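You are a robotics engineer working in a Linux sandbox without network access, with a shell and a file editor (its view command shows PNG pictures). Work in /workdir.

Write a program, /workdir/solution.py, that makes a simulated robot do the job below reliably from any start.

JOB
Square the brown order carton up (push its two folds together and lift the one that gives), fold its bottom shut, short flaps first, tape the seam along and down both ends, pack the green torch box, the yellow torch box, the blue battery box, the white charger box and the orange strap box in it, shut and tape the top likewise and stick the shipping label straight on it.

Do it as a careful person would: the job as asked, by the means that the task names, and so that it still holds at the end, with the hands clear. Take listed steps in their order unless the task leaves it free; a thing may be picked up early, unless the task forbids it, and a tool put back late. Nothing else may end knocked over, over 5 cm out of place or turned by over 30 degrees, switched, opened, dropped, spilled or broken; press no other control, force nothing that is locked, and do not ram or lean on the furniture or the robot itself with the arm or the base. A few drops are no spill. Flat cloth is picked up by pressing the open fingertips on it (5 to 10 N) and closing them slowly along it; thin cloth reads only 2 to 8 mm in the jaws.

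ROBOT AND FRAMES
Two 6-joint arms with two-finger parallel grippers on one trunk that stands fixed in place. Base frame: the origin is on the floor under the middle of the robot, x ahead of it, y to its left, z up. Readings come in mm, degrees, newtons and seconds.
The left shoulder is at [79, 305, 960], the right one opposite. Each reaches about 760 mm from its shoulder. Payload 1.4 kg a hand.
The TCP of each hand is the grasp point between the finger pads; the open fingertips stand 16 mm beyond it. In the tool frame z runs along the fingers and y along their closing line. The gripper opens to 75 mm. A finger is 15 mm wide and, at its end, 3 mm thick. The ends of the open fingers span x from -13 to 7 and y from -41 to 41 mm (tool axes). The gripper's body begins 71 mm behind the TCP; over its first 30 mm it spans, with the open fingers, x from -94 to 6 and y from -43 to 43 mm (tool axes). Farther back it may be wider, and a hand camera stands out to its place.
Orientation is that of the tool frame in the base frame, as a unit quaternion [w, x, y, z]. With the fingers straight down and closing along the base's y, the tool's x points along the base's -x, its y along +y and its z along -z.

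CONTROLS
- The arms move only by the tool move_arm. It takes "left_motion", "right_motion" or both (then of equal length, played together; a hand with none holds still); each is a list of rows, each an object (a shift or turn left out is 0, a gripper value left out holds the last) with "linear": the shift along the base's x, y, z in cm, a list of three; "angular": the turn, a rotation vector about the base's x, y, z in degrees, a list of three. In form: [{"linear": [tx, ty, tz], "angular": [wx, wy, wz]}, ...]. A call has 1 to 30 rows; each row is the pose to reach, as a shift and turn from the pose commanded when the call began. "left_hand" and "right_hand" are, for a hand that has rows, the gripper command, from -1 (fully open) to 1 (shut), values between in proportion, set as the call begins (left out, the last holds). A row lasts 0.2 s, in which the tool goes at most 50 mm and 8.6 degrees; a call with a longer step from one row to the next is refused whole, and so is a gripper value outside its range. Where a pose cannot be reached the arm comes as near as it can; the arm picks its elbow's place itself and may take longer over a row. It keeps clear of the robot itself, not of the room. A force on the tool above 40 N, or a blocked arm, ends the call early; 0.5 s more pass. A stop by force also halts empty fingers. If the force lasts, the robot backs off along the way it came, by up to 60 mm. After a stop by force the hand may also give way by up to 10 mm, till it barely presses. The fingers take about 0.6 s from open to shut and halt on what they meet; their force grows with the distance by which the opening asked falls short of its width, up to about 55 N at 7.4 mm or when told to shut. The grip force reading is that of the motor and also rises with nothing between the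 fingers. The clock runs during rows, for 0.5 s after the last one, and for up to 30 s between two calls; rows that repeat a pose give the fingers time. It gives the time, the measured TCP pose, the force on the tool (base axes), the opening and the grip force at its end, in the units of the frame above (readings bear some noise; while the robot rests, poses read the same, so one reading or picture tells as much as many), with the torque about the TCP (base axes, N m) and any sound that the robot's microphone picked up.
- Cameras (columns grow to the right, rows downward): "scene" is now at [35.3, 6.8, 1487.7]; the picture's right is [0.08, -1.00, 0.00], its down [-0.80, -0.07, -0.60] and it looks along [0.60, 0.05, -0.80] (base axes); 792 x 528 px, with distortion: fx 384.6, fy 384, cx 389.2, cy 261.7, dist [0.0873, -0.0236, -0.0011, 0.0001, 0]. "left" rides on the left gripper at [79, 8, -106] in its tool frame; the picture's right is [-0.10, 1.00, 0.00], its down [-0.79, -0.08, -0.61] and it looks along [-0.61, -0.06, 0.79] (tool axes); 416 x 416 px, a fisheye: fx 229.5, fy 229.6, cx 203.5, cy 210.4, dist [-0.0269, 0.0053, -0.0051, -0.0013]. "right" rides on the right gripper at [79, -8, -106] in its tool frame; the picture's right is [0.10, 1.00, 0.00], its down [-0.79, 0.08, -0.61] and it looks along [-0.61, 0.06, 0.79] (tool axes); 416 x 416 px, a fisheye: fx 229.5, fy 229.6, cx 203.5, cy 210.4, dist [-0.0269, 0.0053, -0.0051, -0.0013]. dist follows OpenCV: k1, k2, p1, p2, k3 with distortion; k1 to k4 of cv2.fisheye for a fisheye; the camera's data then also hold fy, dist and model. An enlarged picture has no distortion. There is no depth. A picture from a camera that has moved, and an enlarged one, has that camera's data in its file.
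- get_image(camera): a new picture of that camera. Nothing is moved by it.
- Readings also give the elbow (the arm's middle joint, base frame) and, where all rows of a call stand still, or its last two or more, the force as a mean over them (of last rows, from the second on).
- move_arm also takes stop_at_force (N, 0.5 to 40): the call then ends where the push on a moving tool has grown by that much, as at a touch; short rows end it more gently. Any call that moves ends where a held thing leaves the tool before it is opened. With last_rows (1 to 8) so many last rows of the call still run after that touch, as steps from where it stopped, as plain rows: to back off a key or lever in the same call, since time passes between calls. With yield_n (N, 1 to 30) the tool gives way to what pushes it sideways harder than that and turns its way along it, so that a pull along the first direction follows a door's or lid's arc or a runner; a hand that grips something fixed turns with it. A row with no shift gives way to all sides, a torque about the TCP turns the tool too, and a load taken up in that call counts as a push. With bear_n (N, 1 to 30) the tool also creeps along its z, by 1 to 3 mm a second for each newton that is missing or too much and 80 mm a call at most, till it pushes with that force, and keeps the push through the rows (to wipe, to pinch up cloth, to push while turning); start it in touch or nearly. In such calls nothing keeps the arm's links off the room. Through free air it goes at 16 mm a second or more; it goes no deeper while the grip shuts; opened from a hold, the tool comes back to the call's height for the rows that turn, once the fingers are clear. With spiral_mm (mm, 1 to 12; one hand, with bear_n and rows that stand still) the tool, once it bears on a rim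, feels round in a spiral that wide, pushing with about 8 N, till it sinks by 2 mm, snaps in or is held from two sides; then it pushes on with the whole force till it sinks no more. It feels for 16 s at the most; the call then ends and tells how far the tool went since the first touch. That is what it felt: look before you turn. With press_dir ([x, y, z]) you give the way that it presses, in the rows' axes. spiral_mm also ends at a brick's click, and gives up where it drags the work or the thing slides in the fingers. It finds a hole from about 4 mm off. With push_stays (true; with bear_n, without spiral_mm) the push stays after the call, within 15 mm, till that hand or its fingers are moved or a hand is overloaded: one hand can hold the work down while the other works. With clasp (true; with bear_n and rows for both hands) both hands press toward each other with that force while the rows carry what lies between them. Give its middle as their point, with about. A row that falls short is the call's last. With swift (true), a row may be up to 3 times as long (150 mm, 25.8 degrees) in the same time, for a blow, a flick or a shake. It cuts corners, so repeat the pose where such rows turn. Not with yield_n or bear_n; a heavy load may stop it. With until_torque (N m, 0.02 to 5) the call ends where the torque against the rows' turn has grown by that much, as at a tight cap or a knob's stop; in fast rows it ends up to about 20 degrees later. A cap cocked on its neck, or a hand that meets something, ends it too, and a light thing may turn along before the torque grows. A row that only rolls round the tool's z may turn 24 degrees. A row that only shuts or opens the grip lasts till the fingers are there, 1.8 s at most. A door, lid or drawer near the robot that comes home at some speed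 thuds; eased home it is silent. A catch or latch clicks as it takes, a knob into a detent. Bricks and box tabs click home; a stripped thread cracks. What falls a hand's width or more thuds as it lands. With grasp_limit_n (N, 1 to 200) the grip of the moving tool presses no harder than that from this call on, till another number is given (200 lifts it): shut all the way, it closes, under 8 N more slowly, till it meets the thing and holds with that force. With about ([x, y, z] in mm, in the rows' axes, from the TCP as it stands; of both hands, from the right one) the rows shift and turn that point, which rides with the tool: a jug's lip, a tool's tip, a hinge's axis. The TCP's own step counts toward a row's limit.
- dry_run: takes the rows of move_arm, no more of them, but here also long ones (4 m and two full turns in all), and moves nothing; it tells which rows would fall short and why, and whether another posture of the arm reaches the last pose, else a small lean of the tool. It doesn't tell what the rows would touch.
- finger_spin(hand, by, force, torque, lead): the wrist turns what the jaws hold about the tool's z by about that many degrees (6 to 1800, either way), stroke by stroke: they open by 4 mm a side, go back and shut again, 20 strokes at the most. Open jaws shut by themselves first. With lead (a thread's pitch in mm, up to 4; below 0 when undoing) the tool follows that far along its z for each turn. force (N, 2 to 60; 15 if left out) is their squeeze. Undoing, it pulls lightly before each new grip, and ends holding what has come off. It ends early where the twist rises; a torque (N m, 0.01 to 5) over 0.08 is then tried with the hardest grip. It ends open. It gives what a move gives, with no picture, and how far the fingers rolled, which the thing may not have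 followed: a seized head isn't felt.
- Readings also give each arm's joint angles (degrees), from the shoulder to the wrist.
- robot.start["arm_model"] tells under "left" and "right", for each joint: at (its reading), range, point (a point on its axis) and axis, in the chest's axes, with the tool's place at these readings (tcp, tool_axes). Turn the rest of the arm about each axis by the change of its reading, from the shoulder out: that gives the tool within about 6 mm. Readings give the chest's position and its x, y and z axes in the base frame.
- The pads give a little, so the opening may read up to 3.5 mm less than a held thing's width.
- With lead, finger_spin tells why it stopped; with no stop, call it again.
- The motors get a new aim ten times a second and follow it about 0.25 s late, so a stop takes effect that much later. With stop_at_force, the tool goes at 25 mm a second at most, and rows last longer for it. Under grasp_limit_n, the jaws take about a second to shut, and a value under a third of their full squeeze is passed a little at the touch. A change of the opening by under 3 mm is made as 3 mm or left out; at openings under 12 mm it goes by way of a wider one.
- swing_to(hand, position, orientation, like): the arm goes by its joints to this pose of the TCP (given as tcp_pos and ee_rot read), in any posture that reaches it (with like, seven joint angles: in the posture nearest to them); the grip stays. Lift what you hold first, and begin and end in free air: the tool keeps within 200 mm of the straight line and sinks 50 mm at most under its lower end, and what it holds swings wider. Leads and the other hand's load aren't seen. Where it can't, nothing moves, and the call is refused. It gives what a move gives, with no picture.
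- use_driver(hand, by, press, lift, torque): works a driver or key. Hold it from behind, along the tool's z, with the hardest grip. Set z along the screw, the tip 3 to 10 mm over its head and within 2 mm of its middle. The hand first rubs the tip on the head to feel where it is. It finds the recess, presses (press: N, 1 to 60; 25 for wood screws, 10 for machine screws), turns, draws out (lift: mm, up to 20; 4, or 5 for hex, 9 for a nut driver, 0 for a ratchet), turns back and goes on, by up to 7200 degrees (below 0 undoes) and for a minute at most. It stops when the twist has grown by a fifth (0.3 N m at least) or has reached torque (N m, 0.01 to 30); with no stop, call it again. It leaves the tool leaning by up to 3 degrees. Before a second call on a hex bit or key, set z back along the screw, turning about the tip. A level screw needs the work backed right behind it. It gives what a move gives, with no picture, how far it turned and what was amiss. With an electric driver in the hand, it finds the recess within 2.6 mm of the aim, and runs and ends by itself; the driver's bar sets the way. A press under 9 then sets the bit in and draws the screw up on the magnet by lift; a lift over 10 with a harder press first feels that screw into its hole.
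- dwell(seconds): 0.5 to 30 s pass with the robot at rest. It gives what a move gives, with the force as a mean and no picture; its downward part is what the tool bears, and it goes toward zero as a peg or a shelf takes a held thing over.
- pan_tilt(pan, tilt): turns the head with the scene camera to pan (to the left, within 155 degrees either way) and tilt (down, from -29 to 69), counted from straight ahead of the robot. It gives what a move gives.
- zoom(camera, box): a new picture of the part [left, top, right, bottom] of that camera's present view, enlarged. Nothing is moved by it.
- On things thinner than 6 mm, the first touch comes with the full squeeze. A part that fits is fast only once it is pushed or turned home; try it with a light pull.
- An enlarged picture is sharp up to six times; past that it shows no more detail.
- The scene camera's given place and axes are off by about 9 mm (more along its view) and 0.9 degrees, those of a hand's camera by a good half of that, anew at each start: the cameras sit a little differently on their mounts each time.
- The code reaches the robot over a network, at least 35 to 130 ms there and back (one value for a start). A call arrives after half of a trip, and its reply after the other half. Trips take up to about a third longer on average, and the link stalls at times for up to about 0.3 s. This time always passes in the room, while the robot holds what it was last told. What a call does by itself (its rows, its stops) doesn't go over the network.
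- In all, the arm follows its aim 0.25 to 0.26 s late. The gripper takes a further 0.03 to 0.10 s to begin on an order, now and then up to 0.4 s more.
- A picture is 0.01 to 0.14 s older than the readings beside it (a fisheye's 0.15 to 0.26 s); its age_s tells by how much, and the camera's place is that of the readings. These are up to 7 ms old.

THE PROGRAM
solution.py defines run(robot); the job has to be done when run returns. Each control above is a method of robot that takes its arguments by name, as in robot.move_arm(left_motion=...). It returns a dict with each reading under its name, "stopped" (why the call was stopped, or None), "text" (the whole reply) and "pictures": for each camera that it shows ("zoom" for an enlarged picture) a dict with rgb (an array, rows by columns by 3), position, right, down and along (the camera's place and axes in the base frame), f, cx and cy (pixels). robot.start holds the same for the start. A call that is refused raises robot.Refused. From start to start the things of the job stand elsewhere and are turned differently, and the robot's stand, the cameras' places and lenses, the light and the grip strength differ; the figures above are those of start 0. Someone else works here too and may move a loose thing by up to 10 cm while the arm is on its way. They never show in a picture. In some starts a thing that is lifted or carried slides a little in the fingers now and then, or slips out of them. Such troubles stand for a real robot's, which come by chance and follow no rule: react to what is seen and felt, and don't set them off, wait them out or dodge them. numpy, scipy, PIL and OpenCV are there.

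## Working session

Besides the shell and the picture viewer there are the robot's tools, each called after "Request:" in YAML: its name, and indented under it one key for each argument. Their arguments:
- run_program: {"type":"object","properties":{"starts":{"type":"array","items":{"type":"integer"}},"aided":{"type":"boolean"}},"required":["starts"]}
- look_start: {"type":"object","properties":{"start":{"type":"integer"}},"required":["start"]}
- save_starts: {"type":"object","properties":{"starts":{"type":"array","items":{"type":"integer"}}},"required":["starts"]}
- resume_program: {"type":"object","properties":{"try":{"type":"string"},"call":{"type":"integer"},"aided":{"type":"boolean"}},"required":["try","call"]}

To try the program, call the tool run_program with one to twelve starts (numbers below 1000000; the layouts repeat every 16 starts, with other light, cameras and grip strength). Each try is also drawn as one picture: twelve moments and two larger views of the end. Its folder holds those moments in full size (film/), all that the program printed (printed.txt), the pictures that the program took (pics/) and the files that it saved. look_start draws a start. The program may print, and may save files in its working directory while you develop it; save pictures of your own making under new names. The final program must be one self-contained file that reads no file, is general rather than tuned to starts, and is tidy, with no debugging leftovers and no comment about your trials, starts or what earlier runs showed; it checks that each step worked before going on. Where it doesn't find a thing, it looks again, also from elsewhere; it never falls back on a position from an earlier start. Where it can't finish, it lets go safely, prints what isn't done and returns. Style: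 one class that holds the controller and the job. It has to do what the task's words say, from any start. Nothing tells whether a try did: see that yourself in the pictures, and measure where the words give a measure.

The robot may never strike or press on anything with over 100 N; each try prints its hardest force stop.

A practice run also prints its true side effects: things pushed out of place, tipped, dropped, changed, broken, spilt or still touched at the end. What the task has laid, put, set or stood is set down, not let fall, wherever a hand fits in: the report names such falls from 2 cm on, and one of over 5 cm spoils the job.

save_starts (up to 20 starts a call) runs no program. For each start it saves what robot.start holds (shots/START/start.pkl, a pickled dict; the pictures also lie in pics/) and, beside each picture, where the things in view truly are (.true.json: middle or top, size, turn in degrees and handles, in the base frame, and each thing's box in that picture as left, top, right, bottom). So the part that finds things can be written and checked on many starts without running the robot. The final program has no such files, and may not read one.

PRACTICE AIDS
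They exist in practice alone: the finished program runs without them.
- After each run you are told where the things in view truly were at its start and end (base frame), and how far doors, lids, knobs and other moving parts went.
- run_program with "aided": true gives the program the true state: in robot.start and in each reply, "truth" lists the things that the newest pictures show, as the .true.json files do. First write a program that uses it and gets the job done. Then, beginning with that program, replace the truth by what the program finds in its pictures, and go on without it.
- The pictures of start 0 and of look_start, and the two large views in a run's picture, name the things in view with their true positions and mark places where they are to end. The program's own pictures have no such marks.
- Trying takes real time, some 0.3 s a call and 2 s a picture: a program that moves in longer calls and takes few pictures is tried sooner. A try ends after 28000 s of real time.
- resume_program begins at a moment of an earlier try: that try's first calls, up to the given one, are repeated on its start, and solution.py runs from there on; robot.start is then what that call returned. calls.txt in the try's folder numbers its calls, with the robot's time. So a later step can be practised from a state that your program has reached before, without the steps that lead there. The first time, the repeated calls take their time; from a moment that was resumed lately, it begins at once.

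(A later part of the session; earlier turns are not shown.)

View /workdir/tmp/s.png

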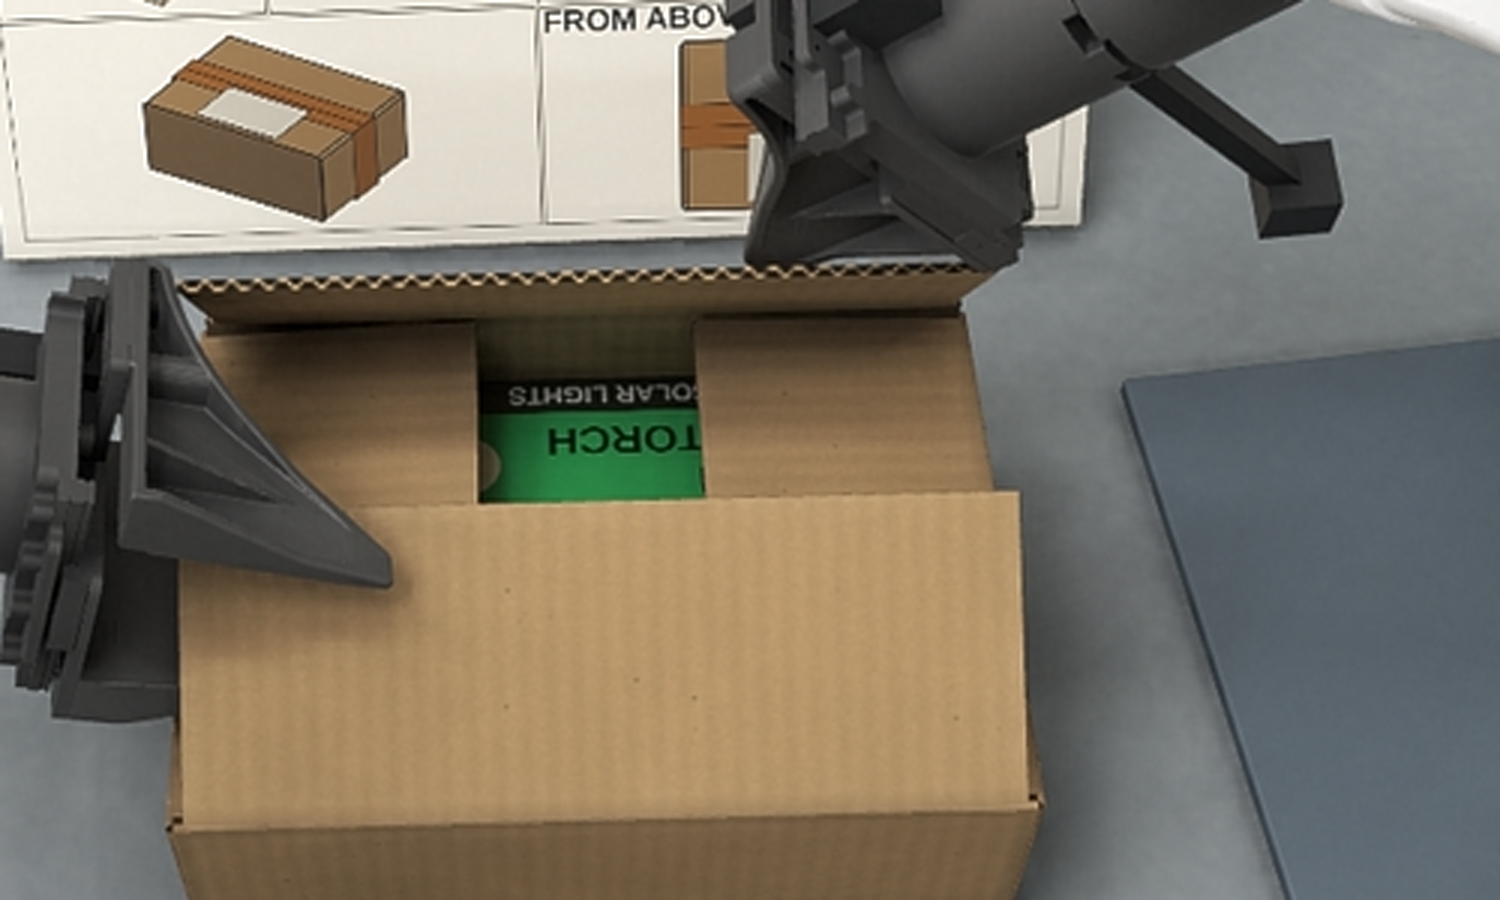

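```bash
cd /workdir; wc -l src/*.py; cat src/a_base.py
```

```text
  549 src/a_base.py
  185 src/b_motion.py
  238 src/c_sight.py
  170 src/d_carton.py
  109 src/d_flaps.py
  134 src/e_tape.py
  184 src/f_pack.py
   23 src/z_end.py
 1592 total
"""Sets up, packs, tapes and labels an order carton with two arms.

Lengths are in mm, angles in degrees and forces in N. Poses are 4 x 4 matrices in the base frame.
A solid is a (pose, half sizes) pair; beads are rows of (x, y, z, radius).
"""
import itertools

import cv2
import numpy as np
from scipy.optimize import least_squares, minimize
from scipy.spatial.transform import Rotation

X, Y, Z = np.eye(3)
TABLE = 740.0
BOARD_TOP = TABLE + 8.0

# The arms
HANDS = ('left', 'right')
SIDE = {'left': 1.0, 'right': -1.0}
OTHER = {'left': 'right', 'right': 'left'}
LEFT_SHOULDER = np.array([60.0, 300.0, 960.0])
JOINT_LOW = np.array([-148.0, -88.0, 2.0, -88.0, 2.0, -118.0])
JOINT_HIGH = np.array([173.0, 118.0, 175.0, 88.0, 178.0, 118.0])
JOINT_STIFFNESS = np.array([80.0, 80.0, 80.0, 10.0, 10.0, 10.0])  # N m per radian
PARKED = np.array([-75.0, 0.0, 88.0, 80.0, 90.0, -20.0])
ALOFT = np.array([-25.0, -10.0, 55.0, 60.0, 90.0, 0.0])
WRIST_TO_TCP = np.array([44.0, 0.0, 166.3])
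FULL_OPENING = 75.0

# The carton, between its creases
LENGTH, WIDTH, DEPTH, FLAP, CARD = 250.0, 180.0, 96.5, 90.0, 3.5
OPEN, SHUT = (0.0,) * 4, (90.0,) * 4  # angles of the near, far, left and right flap
SPLAYED, HALF_SHUT = (-6.0, -6.0, 0.0, 0.0), (55.0, 55.0, 85.0, 85.0)

GOODS = {'green': (172.0, 56.0, 56.0), 'yellow': (172.0, 56.0, 56.0), 'blue': (72.0, 40.0, 22.0),
         'white': (70.0, 40.0, 34.0), 'orange': (66.0, 36.0, 24.0)}
TORCHES, SMALL_GOODS = ('green', 'yellow'), ('blue', 'white', 'orange')
BOX_SQUEEZE = 14.0  # a full squeeze would crush a box
LABEL_SIZE = (114.0, 76.0)
LABEL_HEIGHT = BOARD_TOP + 75.0

# The tape gun, in a frame at its middle with x toward the roller and z up as it lies
GUN_HEIGHT = BOARD_TOP + 29.0
GUN_WEIGHT = 4.5
GUN_CENTROID = np.array([12.0, 0.0, 0.0])
ROLLER = np.array([141.5, -50.5, 0.0])
ROLLER_RADIUS = 12.0
HIGH_SLANT, LOW_SLANT = 14.0, 7.0  # grips for the carton standing on its flaps, and on its bottom

OUTLINE_GAIN = 8.0  # a drawn outline is a little fat: as if the flat carton were this much nearer

# Ranges of hue, saturation and brightness relative to the table top
COLOURS = {
    'brown': ((-9, 20), (0.29, 1.8), (-3, 3)),
    'red': ((-40, -8), (0.6, 9), (-3, 3)),
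    'green': ((85, 150), (0.3, 9), (-3, 3)),
    'yellow': ((16, 45), (0.55, 9), (-3, 3)),
    'orange': ((-6, 16), (0.65, 9), (-3, 3)),
    'blue': ((165, 215), (0.24, 0.6), (-0.7, 3)),
    'white': ((-999, 999), (-1, 0.27), (0.15, 3)),
    'dark': ((-999, 999), (-1, 0.4), (-9, -0.55)),
    'slate': ((140, 220), (0.06, 0.24), (-0.95, -0.05)),
}


# ---------------------------------------------------------------- geometry

def vec(*values):
    return np.array(values, float)


def unit(v):
    return np.asarray(v, float) / np.linalg.norm(v)


def rot(axis, degrees):
    """Rotation about an axis; an array of angles gives a stack of matrices."""
    skew = np.cross(np.eye(3), unit(axis))
    angle = np.radians(np.asarray(degrees, float))[..., None, None]
    return np.eye(3) + np.sin(angle) * skew + (1 - np.cos(angle)) * (skew @ skew)


def to_rotvec(R):
    return np.degrees(Rotation.from_matrix(R).as_rotvec())


def from_rotvec(v):
    return Rotation.from_rotvec(np.radians(v)).as_matrix()


def frame(z, x):
    """Rotation with the given z axis whose x axis is nearest to x."""
    z = unit(z)
    x = unit(x - z * np.dot(x, z))
    return np.column_stack([x, np.cross(z, x), z])


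def pose(p=(0, 0, 0), R=np.eye(3)):
    p = np.asarray(p, float)
    T = np.zeros(np.broadcast_shapes(p.shape[:-1], R.shape[:-2]) + (4, 4))
    T[..., :3, :3], T[..., :3, 3], T[..., 3, 3] = R, p, 1
    return T


def level(x, y, yaw, z=TABLE):
    return pose((x, y, z), rot(Z, yaw))


def heading(T):
    return np.degrees(np.arctan2(T[1, 0], T[0, 0]))


def wrap(angle, period=360):
    return (angle + period / 2) % period - period / 2


def inverse(T):
    return pose(-T[:3, :3].T @ T[:3, 3], T[:3, :3].T)


def apply(T, points):
    return np.asarray(points, float) @ T[:3, :3].T + T[:3, 3]


def shifted(T, shift):
    return pose(T[..., :3, 3] + shift, T[..., :3, :3])


def blend(A, B, share):
    turn = from_rotvec(share * to_rotvec(B[:3, :3] @ A[:3, :3].T))
    return pose(A[:3, 3] + share * (B[:3, 3] - A[:3, 3]), turn @ A[:3, :3])


def rows_between(A, B, step, turn):
    """How many rows of the given length it takes from one pose to another."""
    return max(np.linalg.norm(A[:3, 3] - B[:3, 3]) / step, np.linalg.norm(to_rotvec(B[:3, :3] @ A[:3, :3].T)) / turn)


def solid(T, centre, size):
    return T @ pose(centre), np.asarray(size, float) / 2


def corners(solids):
    signs = np.array(list(itertools.product((-1, 1), repeat=3)))
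    return [apply(T, signs * half) for T, half in solids]


def strung(*capsules):
    """Beads along capsules, each given as (one end, other end, radius)."""
    rows = []
    for a, b, radius in capsules:
        count = int(np.ceil(np.linalg.norm(np.subtract(b, a)) / max(radius, 12))) + 1
        rows.append(np.linspace((*a, radius), (*b, radius), count))
    return np.vstack(rows)


def placed(T, beads):
    centres = beads[:, :3] @ np.swapaxes(T[..., :3, :3], -1, -2) + T[..., None, :3, 3]
    return np.concatenate([centres, np.broadcast_to(beads[:, 3:], centres.shape[:-1] + (1,))], -1)


def gap_to_solids(beads, solids, floor=TABLE):
    """Least distance from each set of beads to the table and the solids."""
    gaps = beads[..., 2] - floor
    for T, half in solids:
        beyond = np.abs((beads[..., :3] - T[:3, 3]) @ T[:3, :3]) - half
        outside = np.maximum(beyond, 0)
        gaps = np.minimum(gaps, np.sqrt(np.einsum('...i,...i', outside, outside)) + np.minimum(beyond.max(-1), 0))
    return (gaps - beads[..., 3]).min(-1)


def gap_to_beads(beads, others):
    a, b = beads[..., :3], others[:, :3]
    squares = (a * a).sum(-1)[..., None] + (b * b).sum(-1) - 2 * a @ b.T
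    return ((np.sqrt(np.maximum(squares, 0)) - others[:, 3]).min(-1) - beads[..., 3]).min(-1)


# ---------------------------------------------------------------- the arms

DOWN = frame(-Z, -X)
LINK_BEADS = (strung(((0, 0, 0), (0, 0, 264), 38)),
              strung(((0, 0, 0), (-60, 0, 0), 42), ((-60, 0, 0), (-60, 0, 245), 38), ((-60, -15, 245), (-60, 15, 245), 36)),
              strung(((0, 0, 0), (0, 0, 74), 30), ((-65, 0, 74), (0, 0, 74), 30)))
UPPER_BEADS = len(LINK_BEADS[0]) + 4  # upper arm and elbow: these stay clear of the bench
TRUNK = solid(pose(), (-110, 0, 900), (280, 400, 1400))


def links(hand, q):
    """Frames of the upper arm, forearm, wrist link and tool for joint angles (or a stack of them)."""
    sign = -SIDE[hand]
    q = np.moveaxis(np.asarray(q, float), -1, 0)
    upper = pose((60, -300 * sign, 960), rot(Z, sign * q[0])) @ pose((20, 0, 0), rot(Y, q[1]))
    fore = upper @ pose((0, 0, 264), rot(Y, q[2]))
    wrist = fore @ pose((-60, 0, 245), rot(Y, q[3]))
    tool = wrist @ pose((0, 0, 74), rot(X, sign * (q[4] - 90)) @ rot(Z, sign * q[5])) @ pose(WRIST_TO_TCP)
    return upper, fore, wrist, tool


def forward(hand, q):
    return links(hand, q)[3]


def solve(hand, T):
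    """Joint angles for a tool pose (or a stack), and their margin from the limits: negative where out of reach."""
    sign = -SIDE[hand]
    T = np.asarray(T)
    R = T[..., :3, :3]
    wrist = T[..., :3, 3] - R @ WRIST_TO_TCP - (60, -300 * sign, 960)
    yaw = np.arctan2(wrist[..., 1], wrist[..., 0])
    M = rot(Z, -np.degrees(yaw)) @ R
    lean = -np.arcsin(np.clip(M[..., 1, 2], -1, 1))
    pitch = (np.arctan2(M[..., 0, 2], M[..., 2, 2]) + 1.2) % (2 * np.pi) - 1.2
    roll = np.arctan2(M[..., 1, 0], M[..., 1, 1])
    radius = np.hypot(wrist[..., 0], wrist[..., 1])
    out, up = radius - 20 - 74 * np.sin(pitch), wrist[..., 2] - 74 * np.cos(pitch)
    upper, fore, span = 264.0, np.hypot(60, 245), np.hypot(out, up)
    bend = np.arccos(np.clip((span ** 2 - upper ** 2 - fore ** 2) / (2 * upper * fore), -1, 1))
    shoulder = np.arctan2(out, up) - np.arctan2(fore * np.sin(bend), upper + fore * np.cos(bend))
    elbow = bend + np.arctan2(60, 245)
    q = np.degrees(np.stack([sign * yaw, shoulder, elbow, pitch - shoulder - elbow, np.pi / 2 + sign * lean, sign * roll], -1))
    margin = np.minimum(q - JOINT_LOW, JOINT_HIGH - q).min(-1)
    return q, np.minimum(np.minimum(margin, 0.7 * (upper + fore - span)), 0.5 * (radius - 30))


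def jacobian(hand, q, point):
    """Joint torques (N m) per newton pushed at a point."""
    upper, fore, wrist, tool = links(hand, q)
    sign, hub = -SIDE[hand], apply(wrist, (0, 0, 74))
    axes = [sign * Z, upper[:3, 1], upper[:3, 1], upper[:3, 1], sign * wrist[:3, 0], sign * tool[:3, 2]]
    pivots = [vec(60, -300 * sign, 960), upper[:3, 3], fore[:3, 3], wrist[:3, 3], hub, hub]
    return np.cross(axes, point - np.array(pivots)) / 1000


def loaded(hand, T, *pushes):
    """The pose to command so that the soft arm rests at T while it exerts each (force, point)."""
    q, margin = solve(hand, T)
    if margin < -5:
        return T
    torques = sum(jacobian(hand, q, point) @ force for force, point in pushes)
    return forward(hand, q + np.degrees(torques / JOINT_STIFFNESS))


def within_reach(hand, T, axis):
    """The pose, turned about an axis through the TCP by as little as brings it within reach."""
    poses = pose(T[:3, 3], rot(axis, np.arange(0, 40, 2)) @ T[:3, :3])
    return poses[np.minimum(solve(hand, poses)[1], 6).argmax()]


def hand_beads(hand, opening):
    camera = (85, 8 * SIDE[hand], -118)
    parts = [((-44, 0, -170), (-44, 0, -95), 31), ((-20, -20, -80), (-20, 20, -80), 27), ((-68, -20, -80), (-68, 20, -80), 27),
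             ((-90, 0, -112), (-90, 0, -112), 22), (camera, camera, 24), ((15, 0, -118), (55, 0, -118), 14)]
    for side in (1, -1):
        for back, z, out, radius in ((-72, -55, 10, 15), (-38, -33, 6, 12), (-20, -12, 3, 8), (0, 9, 1, 6)):
            y = side * (opening / 2 + out)
            parts.append(((back, y, z), (7 - radius, y, z), radius))
    return strung(*parts)


def at_tip(tip, R, x=-3.0, y=0.0):
    """Tool pose that has the given point of its fingertips at tip."""
    return pose(tip - R @ vec(x, y, 16), R)


# ---------------------------------------------------------------- the things

def carton_solids(body, shear, upper, lower):
    """Walls and flaps. body is at the middle of the walls, with z along the tube and y along its length."""
    across, along = WIDTH / 2 * np.sin(np.radians(shear)), WIDTH / 2 * np.cos(np.radians(shear))
    walls = ((level(-across, along, 180, 0), LENGTH, DEPTH), (level(across, -along, 0, 0), LENGTH, DEPTH),
             (level(0, LENGTH / 2, shear, 0), WIDTH, DEPTH - 8), (level(0, -LENGTH / 2, shear + 180, 0), WIDTH, DEPTH - 8))
    solids = []
    for (wall, span, depth), up, down in zip(walls, upper, lower):
        wall = body @ wall @ pose((CARD / 2, 0, 0))
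        solids.append(solid(wall, (0, 0, 0), (CARD, span + CARD, depth)))
        for end, angle in ((1, up), (-1, down)):
            hinge = wall @ pose((0, 0, end * depth / 2), rot(Y, -end * angle))
            solids.append(solid(hinge, (0, 0, end * FLAP / 2), (CARD, span - 3, FLAP)))
    return solids


def on_flap(angle, reach, off=5.0):
    """How far inward and upward of its crease a point lies that is just off a flap's outer face."""
    sin, cos = np.sin(np.radians(angle)), np.cos(np.radians(angle))
    return reach * sin - off * cos, reach * cos + off * sin


def into_flap(angle, inward):
    return inward * np.cos(np.radians(angle)) - Z * np.sin(np.radians(angle))


def over_end(hand, tip, pitch, slew, roll=0.0, across=0.0):
    """A hand that points in over its end of the carton; tip lies `across` from its jaws' middle, toward the far side."""
    side = SIDE[hand]
    return at_tip(tip, rot(Z, side * slew) @ rot(X, side * pitch) @ rot(Y, roll) @ frame(-side * Y, -Z), 5, side * across)


def gun_on_seam(y, z, lean, slew, tilt):
    """The gun with its roller at (y, z), leaning ahead along the seam."""
    R = rot(Z, slew) @ rot(Y, tilt) @ rot(X, -lean) @ frame(-X, -Z)
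    return pose(vec(0, y, z) - R @ ROLLER, R)


def handle_grip(slant=None):
    """The tool's pose in the gun's frame: the plain grip, or the reversed one for taping with the fingers at a slant."""
    return pose((-52, -17, -6), rot(Y, -15) @ DOWN if slant is None else rot(Y, slant) @ frame(-Z, X))


def gun_solids(G):
    return [solid(G, (35, 8.5, 0), (108, 62, 58)), solid(G, (35, 8.5, 0), (62, 108, 58)),
            solid(G, (-87, -17, 0), (134, 26, 30)), solid(G, (115, -38, 0), (80, 50, 56))]


def gun_red_parts(G):
    angles = np.radians(np.arange(0, 360, 20))
    hub = np.column_stack([35 + 36 * np.cos(angles), 8.5 + 36 * np.sin(angles), np.full(len(angles), 27.0)])
    return [apply(G, hub)] + corners([solid(G, (-87, -17, 0), (130, 20, 26))])


GUN_BEADS = strung(((-140, -17, 0), (-20, -17, 0), 17), ((35, 8.5, 0), (35, 8.5, 0), 56), ((70, -30, 0), (118, -40, 0), 30),
                   ((141.5, -50.5, -15), (141.5, -50.5, 15), 13))


def box_grip(size, offset=0.0, lean=0.0, tilt=0.0):
    """The tool's pose in the frame of a box that it holds by its sides, offset from the box's middle."""
    length, _, height = size
    top = pose((-offset, 0, height / 2), rot(X, tilt))
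    return top @ at_tip(-Z * (28 if length > 100 else 11), rot(Y, lean) @ frame(-Z, X))


def box_beads(size):
    length, width, height = size
    radius = 0.6 * height
    x, y = length / 2 - 0.7 * radius, max(0, width / 2 - 0.8 * radius)
    return strung(((-x, -y, 0), (x, -y, 0), radius), ((-x, y, 0), (x, y, 0), radius))


def box_layers(T, size, eye):
    """A printed box as seen from eye: the coloured part of its top, its dark bands, the coloured parts of its sides."""
    length, width, height = size
    eye = apply(inverse(T), eye)
    x, y, _ = np.sign(eye) * size / 2
    bands, sides = [solid(T, (0, -0.375 * width, height / 2), (length, width / 4, 0))], []
    if abs(eye[0]) > length / 2:
        sides.append(solid(T, (x, 0, 0), (0, width, height)))
    if abs(eye[1]) > width / 2:
        sides.append(solid(T, (0, y, height / 8), (length, 0, 0.75 * height)))
        bands.append(solid(T, (0, y, -0.375 * height), (length, 0, height / 4)))
    return [corners([solid(T, (0, width / 8, height / 2), (length, 0.75 * width, 0))]), corners(bands), corners(sides)]


def sign_solid(foot):
    """The instruction card, which leans back from its foot."""
    return solid(foot @ pose(R=rot(Y, 35)), (0, 0, 150), (2, 424, 300))


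# ---------------------------------------------------------------- pictures

def project(view, points):
    d = np.asarray(points, float) - view['position']
    x, y, z = d @ view['right'], d @ view['down'], d @ view['along']
    k = view.get('dist')
    if view.get('model') == 'fisheye':
        r = np.hypot(x, y) + 1e-9
        t = np.arctan2(r, z)
        scale = t * np.polyval([*k[::-1], 1], t * t) / r
        x, y = x * scale, y * scale
    else:
        x, y = x / np.maximum(z, 1), y / np.maximum(z, 1)
        if k is not None:
            r2 = np.minimum(x * x + y * y, 2.5)
            scale = 1 + r2 * (k[0] + r2 * (k[1] + r2 * k[4]))
            x, y = x * scale + 2 * k[2] * x * y + k[3] * (r2 + 2 * x * x), y * scale + k[2] * (r2 + 2 * y * y) + 2 * k[3] * x * y
    return np.stack([view['cx'] + view['f'] * x, view['cy'] + view.get('fy', view['f']) * y], -1)


def on_plane(view, pixels, height):
    """Where the rays through pixels meet a level plane."""
    axes = np.array([view['right'], view['down'], view['along']])
    focus = vec(view['f'], view.get('fy', view['f']))
    slopes = (np.asarray(pixels, float) - (view['cx'], view['cy'])) / focus
    for _ in range(12):
        rays = np.concatenate([slopes, np.ones(slopes.shape[:-1] + (1,))], -1) @ axes
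        slopes = slopes + (pixels - project(view, view['position'] + 100 * rays)) / focus
    return view['position'] + rays * ((height - view['position'][2]) / rays[..., 2])[..., None]


def remounted(view, error):
    """A view corrected by its camera's mounting error: a shift and a rotation vector in its own axes."""
    axes = np.column_stack([view['right'], view['down'], view['along']])
    right, down, along = (axes @ from_rotvec(error[3:])).T
    return dict(view, position=view['position'] + axes @ error[:3], right=right, down=down, along=along)


def halved(view):
    small = cv2.resize(view['rgb'], None, fx=0.5, fy=0.5, interpolation=cv2.INTER_AREA)
    return dict(view, rgb=small, f=view['f'] / 2, cx=view['cx'] / 2 - 0.25, cy=view['cy'] / 2 - 0.25)


def table_grid(step):
    xs, ys = np.meshgrid(np.arange(1000, 200, -step), np.arange(750, -650, -step), indexing='ij')
    return np.stack([xs, ys, np.full(xs.shape, TABLE + 6)], -1)


def sampled(view, image, points):
    """An image's values at points in the room, and which of the points are in view."""
    pixels = project(view, points).astype(np.float32)
    rays = points - view['position']
    seen = (rays @ view['along'] > 0.5 * np.linalg.norm(rays, axis=-1)) & (pixels > 12).all(-1)
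    seen &= (pixels < np.array(image.shape[1::-1]) - 12).all(-1)
    return cv2.remap(image, pixels[..., 0], pixels[..., 1], cv2.INTER_CUBIC, borderMode=cv2.BORDER_REPLICATE), seen


def mounting_error(views):
    """The head camera's mounting error that makes its views of the table agree with one another."""
    step, error = 1.5, np.zeros(6)
    grid, spread = table_grid(step), vec(6, 6, 9, 0.6, 0.6, 0.6)
    tracking = dict(winSize=(19, 19), maxLevel=2)

    def flattened(view):
        image, seen = sampled(view, cv2.cvtColor(view['rgb'], cv2.COLOR_RGB2GRAY).astype(np.float32), grid)
        image = np.log(cv2.GaussianBlur(image, (0, 0), 1.2).clip(0) + 10)
        image = np.clip(128 + 250 * (image - cv2.GaussianBlur(image, (0, 0), 10)), 0, 255).astype(np.uint8)
        return image, cv2.erode(seen.astype(np.uint8), np.ones((21, 21)))

    def residuals(error, matches):
        gaps = [on_plane(remounted(views[i], error), a, TABLE + 6) - on_plane(remounted(views[j], error), b, TABLE + 6)
                for i, j, a, b in matches]
        return np.concatenate([0.5 * error / spread] + [gap[:, :2].ravel() for gap in gaps])

    for _ in range(2):
        now = [remounted(view, error) for view in views]
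        flats, matches = [flattened(view) for view in now], []
        for i, j in itertools.combinations(range(len(views)), 2):
            here = cv2.goodFeaturesToTrack(flats[i][0], 400, 0.02, 8, mask=flats[i][1] & flats[j][1])
            if here is None:
                continue
            there, found, _ = cv2.calcOpticalFlowPyrLK(flats[i][0], flats[j][0], here, None, **tracking)
            back, found_back, _ = cv2.calcOpticalFlowPyrLK(flats[j][0], flats[i][0], there, None, **tracking)
            good = (found & found_back)[:, 0].astype(bool) & (np.linalg.norm(back - here, axis=-1)[:, 0] < 0.4)
            a, b = (grid[0, 0] - step * np.pad(cells[good, 0, ::-1], ((0, 0), (0, 1))) for cells in (here, there))
            matches.append((i, j, project(now[i], a), project(now[j], b)))
        for scale in (2, 0.5):
            error = least_squares(residuals, error, loss='cauchy', f_scale=scale, x_scale=spread, args=(matches,)).x
    return error


def chroma(view):
    """Per pixel: red against blue, green against both, and brightness, all logarithmic."""
    red, green, blue = np.moveaxis(np.log(view['rgb'].astype(np.float32) + 4), -1, 0)
    return cv2.GaussianBlur(np.dstack([red - blue, green - (red + blue) / 2, (red + green + blue) / 3]), (0, 0), 0.6)


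def table_tint(view):
    """The commonest greyish chroma on the table plane."""
    values, seen = sampled(view, cv2.blur(chroma(view), (3, 3)), table_grid(8.0)[:-15])
    values = values[seen & (np.abs(values[..., 0]) < 0.35) & (np.abs(values[..., 1]) < 0.12) & (values[..., 2] > 4.3)]
    trials = np.arange(-0.35, 0.35, 0.005)
    near = np.abs(values[:, :1] - trials) < 0.025
    return np.median(values[near[:, near.sum(0).argmax()], :2], 0)


def table_light(values, tint, unhidden):
    """The brightness that the bare table top has near each pixel."""
    bare = (np.linalg.norm(values[..., :2] - tint, axis=-1) < 0.055) & (values[..., 2] > 4.2)
    bare = cv2.erode(bare * unhidden, np.ones((3, 3)))
    usual = np.median(values[bare > 0, 2])
    total, weight = (cv2.GaussianBlur(image, (0, 0), 35) for image in ((values[..., 2] - usual) * bare, bare))
    return usual + total / (weight + 0.003)


def tones(values, tint, light):
    """Hue, saturation and brightness of each pixel, relative to the table top's tint and light."""
    warm, green = np.moveaxis(values[..., :2] - tint, -1, 0)
    return (np.degrees(np.arctan2(green, warm)) + 90) % 360 - 90, np.hypot(warm, green), values[..., 2] - light


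def likeness(view, colour):
    """Per pixel: 1 where it has the colour, -1 where it has another, 0 where that can't be told."""
    _, saturation, light = view['tones']
    score = np.ones_like(light)
    for values, (low, high), soft in zip(view['tones'], COLOURS[colour], (3, min(0.12, abs(COLOURS[colour][1][0]) / 2), 0.1)):
        score = np.minimum(score, np.minimum(values - low, high - values) / soft)
    score = score.clip(-1, 1)
    if colour == 'slate':
        score[(score < 0) & ((saturation > 0.1) | (light < -0.7) | (light > 0.25))] = 0
    elif colour not in ('brown', 'red'):
        score = cv2.morphologyEx(score, cv2.MORPH_CLOSE, np.ones((view['print'],) * 2))
    return score * view['unhidden']


def coloured(colour):
    return lambda view: [likeness(view, colour)]


def box_scores(view, colour):
    """Scores for the layers of box_layers."""
    score, dark, pale = likeness(view, colour), likeness(view, 'dark'), likeness(view, 'white').clip(0)
    shaded = -0.3 * dark - 0.4 * pale if colour == 'white' else 0.7 * score.clip(0)
    return [np.maximum(score, 0.5 * (dark.clip(0) + pale - 1.2)), 0.5 * (dark.clip(0) - score.clip(0)), shaded]


def outline(view, parts):
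    """The picture's area that convex parts, each given by its points, cover together."""
    cover = np.zeros(view['rgb'].shape[:2], np.uint8)
    for points in parts:
        hull = cv2.convexHull(np.round(16 * project(view, points).clip(-2000, 3000)).astype(np.int32))
        cv2.fillConvexPoly(cover, hull, 255, cv2.LINE_AA, 4)
    return cover


def agreement(view, scores, layers):
    """How well a model fits: 1 if its colour fills its first layer and nothing around it, 0 or less if it doesn't."""
    insides = [outline(view, parts) > 127 for parts in layers]
    whole = np.any(insides, 0).astype(np.uint8)
    ring = cv2.dilate(whole, np.ones((11, 11))) > cv2.dilate(whole, np.ones((5, 5)))
    values = scores[0][insides[0]]
    return 1.15 * values.sum() / (np.abs(values).sum() + 0.15 * len(values) + 1) - 2 * scores[0][ring].clip(0).sum() / (ring.sum() + 1)


def covered(view, scores, layers):
    return sum(outline(view, parts).ravel() @ score.ravel() for parts, score in zip(layers, scores)) / 255


def in_sight(view, layers):
    """The share of a model's first layer that nothing of the robot hides."""
    cover = outline(view, layers[0])
    return (cover * view['unhidden']).sum() / (cover.sum() + 1)


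def fitted(view, scores, model, guess, steps, rounds=2):
    """The parameters near guess at which the layers of model(*parameters) cover the best-scoring pixels."""
    steps, move = np.asarray(steps, float), np.zeros(len(steps))
    for size in (1.0, -0.4)[:rounds]:
        simplex = move + size * np.vstack([np.zeros(len(steps)), np.eye(len(steps))])
        move = minimize(lambda move: 0.5 * move @ move - covered(view, scores, model(*(guess + move * steps))), move,
                        method='Nelder-Mead', options=dict(initial_simplex=simplex, xatol=0.03, fatol=1e9, maxfev=500)).x
    return guess + move * steps


def patches(view, score, height, size):
    """Middles of the largest patches of a colour over the table, joined across gaps of a given size."""
    joined = cv2.morphologyEx((score > 0.3).astype(np.uint8), cv2.MORPH_CLOSE, np.ones((size, size)))
    _, _, stats, middles = cv2.connectedComponentsWithStats(joined)
    order = 1 + np.argsort(-stats[1:, cv2.CC_STAT_AREA])
    points = on_plane(view, middles[order[stats[order, cv2.CC_STAT_AREA] > 25]], height)
    return points[(points[:, 0] > 120) & (points[:, 0] < 1000) & (np.abs(points[:, 1]) < 800)][:10]
```

```bash
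cd /workdir; cat src/b_motion.py src/d_flaps.py
```

```text
class CartonPacker:
    """The controller and the job. A step that goes wrong raises RuntimeError."""

    def __init__(self, robot):
        self.robot = robot
        self.reading = dict(robot.start)
        self.aim = {hand: self.tool(hand) for hand in HANDS}
        self.opening = {hand: FULL_OPENING for hand in HANDS}
        self.load = {hand: None for hand in HANDS}  # beads of what each hand carries, in its tool frame
        self.sounds = []
        self.random = np.random.default_rng(0)
        self.head = None
        self.mount = np.zeros(6)
        self.tint = None
        self.solids = {'trunk': [TRUNK]}
        self.poses = {}
        self.gun_grip = None  # the right tool's pose in the gun's frame
        self.packed = []
        self.middle_lane = None  # between the torch boxes, in the carton's frame
        self.place = None  # the carton's x, y and yaw
        self.lying = True
        self.shear = 2.0  # angle between its walls
        self.upper = self.lower = OPEN  # its flaps that face up (or the robot), and the others

    # ------------------------------------------------------------ moving

    def call(self, control, **arguments):
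        try:
            reply = getattr(self.robot, control)(**arguments)
        except self.robot.Refused as refusal:
            raise RuntimeError(f'{control} was refused: {refusal}') from None
        self.reading.update(reply)
        self.sounds += (reply.get('heard') or '').split(', ')
        return reply

    def tool(self, hand):
        w, x, y, z = self.reading[hand + '_ee_rot']
        return pose(self.reading[hand + '_tcp_pos'], Rotation.from_quat([x, y, z, w]).as_matrix())

    def width(self, hand):
        return self.reading[hand + '_grip_width']

    def lag(self, hand, point=(0, 0, 16)):
        """How far a point of the tool stays behind its commanded place."""
        return apply(self.aim[hand], point) - apply(self.tool(hand), point)

    def play(self, rows, grip=None, **options):
        """Run rows of poses, given by hand, with the grippers set to the given openings."""
        count = len(next(iter(rows.values())))
        self.opening.update(grip or {})
        for first in range(0, count, 30):
            arguments = {hand + '_hand': float(1 - 2 * opening / FULL_OPENING) for hand, opening in (grip or {}).items()}
            for hand, poses in rows.items():
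                A = self.aim[hand]
                arguments[hand + '_motion'] = [
                    {'linear': ((T[:3, 3] - A[:3, 3]) / 10).tolist(), 'angular': to_rotvec(T[:3, :3] @ A[:3, :3].T).tolist()}
                    for T in poses[first:first + 30]]
            reply = self.call('move_arm', **arguments, **options)
            trouble = reply['stopped'] or next((key for key in reply if 'out of reach' in key), None)
            if trouble:
                before, self.aim = self.aim, {hand: self.tool(hand) for hand in HANDS}
                if 'left the tool' not in trouble or any(self.load[hand] is not None for hand in rows):
                    raise RuntimeError(trouble)
                # Nothing was meant to be held: the fingers only came free of something they touched.
                lags = sum(np.linalg.norm(np.array(poses[first:first + 30])[:, :3, 3] - self.aim[hand][:3, 3], axis=1)
                           for hand, poses in rows.items())
                rest = {hand: list(poses[first + lags.argmin():]) for hand, poses in rows.items()}
                return self.go(**{**before, **rest}, rest=0)
            self.aim = {**self.aim, **{hand: poses[first:first + 30][-1] for hand, poses in rows.items()}}

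    def go(self, left=None, right=None, step=35.0, turn=7.0, rest=1, grip=None):
        """Move straight through one pose or a list of poses for each hand; step and turn limit a row."""
        ways = {hand: way if isinstance(way, list) else [way] for hand, way in zip(HANDS, (left, right)) if way is not None}
        rows, at = {hand: [] for hand in ways}, self.aim
        for index in range(max(map(len, ways.values()))):
            to = {hand: way[min(index, len(way) - 1)] for hand, way in ways.items()}
            count = max(1, int(np.ceil(max(rows_between(at[hand], to[hand], step, turn) for hand in ways) - 1e-6)))
            for hand in ways:
                rows[hand] += [blend(at[hand], to[hand], (row + 1) / count) for row in range(count)]
            at = to
        self.play({hand: poses + poses[-1:] * rest for hand, poses in rows.items()}, grip)

    def go_both(self, pairs, **options):
        self.go(*([pair[hand] for pair in pairs] for hand in HANDS), **options)

    def grip(self, hand, opening, rest=4, **options):
        self.play({hand: [self.aim[hand]] * rest}, {hand: opening}, **options)

    def descend(self, hand, T, above, beyond=0.0):
        """Come down on a pose from `above` it, making up for the arm's sag. Returns how much higher the tool came to rest."""
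        self.go(**{hand: shifted(T, above)}, step=20, rest=2)
        sag = self.lag(hand).clip(-15, 15)
        for shift in (above / 2, -beyond * unit(above)):
            self.go(**{hand: shifted(T, sag + shift)}, step=12, rest=2)
            if (self.lag(hand) - sag)[2] < -9:
                break
        return (self.tool(hand) - T)[2, 3]

    def feel_down(self, poses):
        """Lower the hands bit by bit about the given poses until they touch. Returns how much higher each one did."""
        self.go(**{hand: shifted(T, 9 * Z) for hand, T in poses.items()}, step=12, rest=3)
        sag = {hand: self.lag(hand)[2] for hand in poses}
        for height in range(6, -13, -3):
            free = [hand for hand in poses if self.lag(hand)[2] > sag[hand] - 2.5]
            if free:
                self.go(**{hand: shifted(poses[hand], height * Z) for hand in free}, rest=2)
        return {hand: Z * (self.tool(hand) - T)[2, 3] for hand, T in poses.items()}

    def beads(self, hand, q=None, opening=None):
        """An arm with its hand and load as beads, at joint angles (or a stack of them)."""
        q = solve(hand, self.aim[hand])[0] if q is None else q
        parts = hand_beads(hand, max(self.opening[hand], self.width(hand)) if opening is None else opening)
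        if self.load[hand] is not None:
            parts = np.vstack([parts, self.load[hand]])
        return np.concatenate([placed(T, beads) for T, beads in zip(links(hand, q), (*LINK_BEADS, parts))], -2)

    def obstacles(self, *ignored):
        return [part for name, parts in self.solids.items() if name not in ignored for part in parts]

    def room(self, hand, poses, obstacles, opening=None):
        """Clearance from the obstacles at each pose, cut down where a joint is near its limit."""
        q, margin = solve(hand, poses)
        return np.minimum(gap_to_solids(self.beads(hand, q, opening)[..., UPPER_BEADS:, :], obstacles), 4 * margin - 8)

    def route(self, hand, goal, opening):
        """Joint angles along a smooth way to goal that keeps clear of all that is known and of the other arm."""
        start = solve(hand, self.aim[hand])[0]
        obstacles, other = self.obstacles(), self.beads(OTHER[hand])
        coarse, fine = (0.5 - 0.5 * np.cos(np.linspace(0, np.pi, count)) for count in (28, 161))

        def way(bends, t):
            t = t[:, None]
            q = start + (goal - start) * t + 3 * t * (1 - t) * ((1 - t) * bends[..., None, :6] + t * bends[..., None, 6:])
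            return q.clip(np.minimum(JOINT_LOW + 4, np.minimum(start, goal)), np.maximum(JOINT_HIGH - 4, np.maximum(start, goal)))

        def gaps(q):
            beads = self.beads(hand, q, max(opening, self.width(hand)))
            solved, margin = solve(hand, forward(hand, q))
            unsound = (np.abs(solved - q).max(-1) > 1) | (margin < 0)
            return np.minimum(gap_to_solids(beads[..., UPPER_BEADS:, :], obstacles), gap_to_beads(beads, other) - 20) - 60 * unsound

        ends = gaps(np.array([start, goal]))
        wanted = np.minimum(40, np.minimum(ends[0] + 120 * coarse, ends[1] + 120 * (1 - coarse)))

        def lacks(bends):
            return np.concatenate([(wanted - gaps(way(bends, coarse))).clip(0), 0.12 * bends], -1)

        def slopes(bends):
            values = lacks(bends + np.vstack([np.zeros(12), np.eye(12)]))
            return (values[1:] - values[0]).T

        best, best_lack = np.zeros(12), np.inf
        for attempt in range(6):
            trials = 12.0 * attempt * self.random.normal(size=(40 if attempt else 1, 12))
            bends = trials[(lacks(trials) ** 2).sum(1).argmin()]
            bends = least_squares(lambda change: lacks(bends + change), np.zeros(12), lambda change: slopes(bends + change),
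                                  x_scale=15, max_nfev=14, ftol=0.01).x + bends
            lack = lacks(bends)[:-12].max()
            if lack < best_lack:
                best, best_lack = bends, lack
            if best_lack < 8 + 3 * attempt:
                break
        if gaps(way(best, fine)).min() < min(ends.min() - 5, 5):
            raise RuntimeError(f'the {hand} arm has no free way')
        return way(best, fine)

    def travel(self, left=None, right=None, grip=None, step=38.0):
        """Take one arm after the other through free air to a pose, or to joint angles."""
        for hand, goal in zip(HANDS, (left, right)):
            if goal is None:
                continue
            if goal.ndim == 2:
                goal, margin = solve(hand, goal)
                if margin < 0:
                    raise RuntimeError(f'the {hand} arm does not reach that far')
            opening = (grip or {}).get(hand, self.opening[hand])
            poses = forward(hand, self.route(hand, goal, opening))
            done = np.cumsum([0] + [rows_between(A, B, step, step / 5.5) for A, B in zip(poses, poses[1:])])
            if done[-1] > 0.02 or opening != self.opening[hand]:
                rows = list(poses[np.searchsorted(done, np.linspace(0, done[-1], int(done[-1]) + 2)[1:-1])]) + [poses[-1]]
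                self.go(**{hand: rows}, step=48, turn=8.4, grip={hand: opening} if grip and hand in grip else None)

    def park(self, *hands):
        self.travel(**{hand: PARKED for hand in hands or HANDS})

    # ------------------------------------------------------------ the flaps

    def rim(self):
        """Frame at the middle of the creases of the upper flaps."""
        return self.body() @ pose(Z * DEPTH / 2)

    def work_place(self):
        y = max(0.0, self.lane()[0] + 140)
        return vec(425 if self.lower == OPEN else 450, y, min(2 + 0.08 * y, 6))

    def on_right_flap(self, rim, angle, force=0.0, x=-57.0, drag=0.0):
        inward, up = on_flap(angle, 52)
        tip = vec(x, inward - LENGTH / 2, up)
        T = rim @ over_end('right', tip, np.interp(angle, (0, 60), (25, 40)), 2)
        return loaded('right', T, (rim[:3, :3] @ (into_flap(angle, Y) * force + drag * X), apply(rim, tip)))

    def on_far_flap(self, rim, angle, force=0.0, shove=0.0):
        inward, up = on_flap(angle, np.interp(angle, (70, 90), (72, 68)), 8)
        tip = vec(WIDTH / 2 - inward, np.interp(angle, (0, 60), (-50, -40)), up)
        T = rim @ over_end('right', tip, np.interp(angle, (0, 60), (25, 45)), np.interp(angle, (0, 60), (10, 0)))
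        return loaded('right', T, (rim[:3, :3] @ (into_flap(angle, -X) * force - shove * X), apply(rim, tip)))

    def astride(self, rim, angle, force=0.0, roll=0.0, pinch=0.0):
        """The left hand astride the near flap: one finger folds the left flap, and rolling folds the near one with the other."""
        inward, up = on_flap(angle, 47)
        tip = vec(np.interp(angle, (0, 75), (-59, -48)) + min(roll, 40) / 8, LENGTH / 2 - inward, up)
        T = rim @ over_end('left', tip, 15 + roll / 30, np.interp(angle, (-20, 40), (20, 6)) - roll / 25, roll, 26 if roll else 34)
        push = rim[:3, :3] @ into_flap(roll / 2, X) * pinch
        return loaded('left', T, (rim[:3, :3] @ into_flap(angle, -Y) * force - push * (1, 1, 0), apply(rim, tip)),
                      (push, apply(T, (-5, -24, 10))))

    def on_near_flap(self, rim, angle, force=0.0, shove=0.0, beyond=0.0, opening=40.0):
        """One left finger on the near flap; the other reaches across the seam and bears on the far flap."""
        inward, up = on_flap(angle, np.interp(angle, (60, 85), (72, 69)), 7)
        tip = vec(inward - WIDTH / 2, 60, up)
        T = rim @ over_end('left', tip, np.interp(angle, (0, 60), (35, 40)), 0, 0, -opening / 2 - 1)
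        return loaded('left', T, (rim[:3, :3] @ (into_flap(angle, X) * force + shove * X), apply(rim, tip)),
                      (-Z * beyond, apply(rim, tip + (opening + 2) * X)))

    def fold_long_flap(self, hand, angle):
        """Follow the far flap down with the right hand, or the near one with the left.

        A finger that runs ahead of the flap slides to the crease, so each push starts from the angle reached.
        """
        def push(*stage):
            self.go(**{hand: (self.on_near_flap if hand == 'left' else self.on_far_flap)(self.rim(), *stage)}, step=14, rest=2)
            self.see_carton()
            x, _, z = apply(inverse(self.rim()) @ self.tool(hand), (5, -self.width(hand) / 2, 16))
            return np.degrees(np.arctan2(WIDTH / 2 + SIDE[hand] * x, z)) + 4

        shove = 1.0
        for _ in range(9):
            wanted = angle + 19
            angle = push(wanted, 5.6, shove)
            if angle > 66 and push(90, 11) > 80:
                return
            shove += np.clip(0.1 * (wanted - angle), -0.8, 1.0)
        raise RuntimeError('a long flap does not go down')

    def spread_flaps(self):
        """Bend the long flaps outward for a moment: one that leans in would bar the short flaps' way."""
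        def inside(angle, force=0.0, rise=0.0):
            rim, pair = self.rim(), {}
            inward, up = on_flap(angle, 68, -5)
            for hand, side in SIDE.items():
                tip = vec(side * (WIDTH / 2 - inward), 30, up + rise)
                T = rim @ over_end(hand, tip, 52 - 3 * side, 15 + 17 * side)
                pair[hand] = loaded(hand, T, (-force * rim[:3, :3] @ into_flap(angle, -side * X), apply(rim, tip)))
            return pair

        self.reach_for(lambda: inside(12, rise=55), self.see_carton, grip={'left': 0, 'right': 0})
        self.go_both([inside(*stage) for stage in ((12, 0), (0, 0), (-8, 3.5), (-17, 5.3))], step=12, rest=5)
        self.go_both([inside(-10), inside(8, rise=55)], step=15)
        self.set_carton(upper=SPLAYED)

    def fold_flaps(self):
        """Fold the short flaps, then the long ones. The left hand stays on them and holds them flat."""
        def start():
            rim = self.rim()
            return {'left': shifted(self.astride(rim, -20), 25 * rim[:3, 1] + 10 * Z),
                    'right': shifted(self.on_right_flap(rim, -20), -20 * rim[:3, 1])}

        self.reach_for(start, self.see_carton, grip={'left': 64, 'right': 0})
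        first = self.rim()
        along = first[:3, 1]
        stages = ((-20, 0), (0, 0), (22, 4), (50, 5))
        self.go([self.astride(first, *stage) for stage in stages], [self.on_right_flap(first, *stage) for stage in stages], step=10)
        self.go([self.astride(first, *stage) for stage in ((75, 5.5), (94, 6))],
                [self.on_right_flap(first, *stage) for stage in ((75, 5.4, -45, 1), (95, 5.7, -30, 2), (97, 5.7, 25, 2))], step=10)
        self.set_carton(upper=HALF_SHUT)
        self.go(left=[self.astride(first, 96, 6, *stage) for stage in ((30, 1), (50, 3), (65, 4), (80, 4.5), (100, 4.5))],
                step=10, turn=5, grip={'left': 48})
        self.see_carton()

        off = self.on_right_flap(first, 80, 0, 25)
        behind = self.on_far_flap(self.rim(), -20)
        self.go(right=[off, shifted(off, 60 * Z - 100 * along), shifted(behind, -110 * along), behind], step=25)
        self.fold_long_flap('right', 0)
        self.go(left=[self.astride(first, 92, 0, 70), self.astride(first, 88, 0, 40), shifted(self.astride(first, 88, 0, 5), 15 * Z)],
                step=12, grip={'left': 57})
        self.go(left=self.on_near_flap(self.rim(), 8, opening=57), step=12, rest=0)
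        self.go(left=self.on_near_flap(self.rim(), 20), step=12, rest=0, grip={'left': 40})
        self.fold_long_flap('left', 25)
        self.go(left=self.on_near_flap(self.rim(), 90, 8, beyond=8), step=12, rest=2)
        off = self.on_far_flap(self.rim(), 90)
        self.go(right=[off, shifted(off, 70 * Z - 60 * along)], step=20)
        self.set_carton(upper=SHUT, shear=90.0)
        self.see_carton()
```

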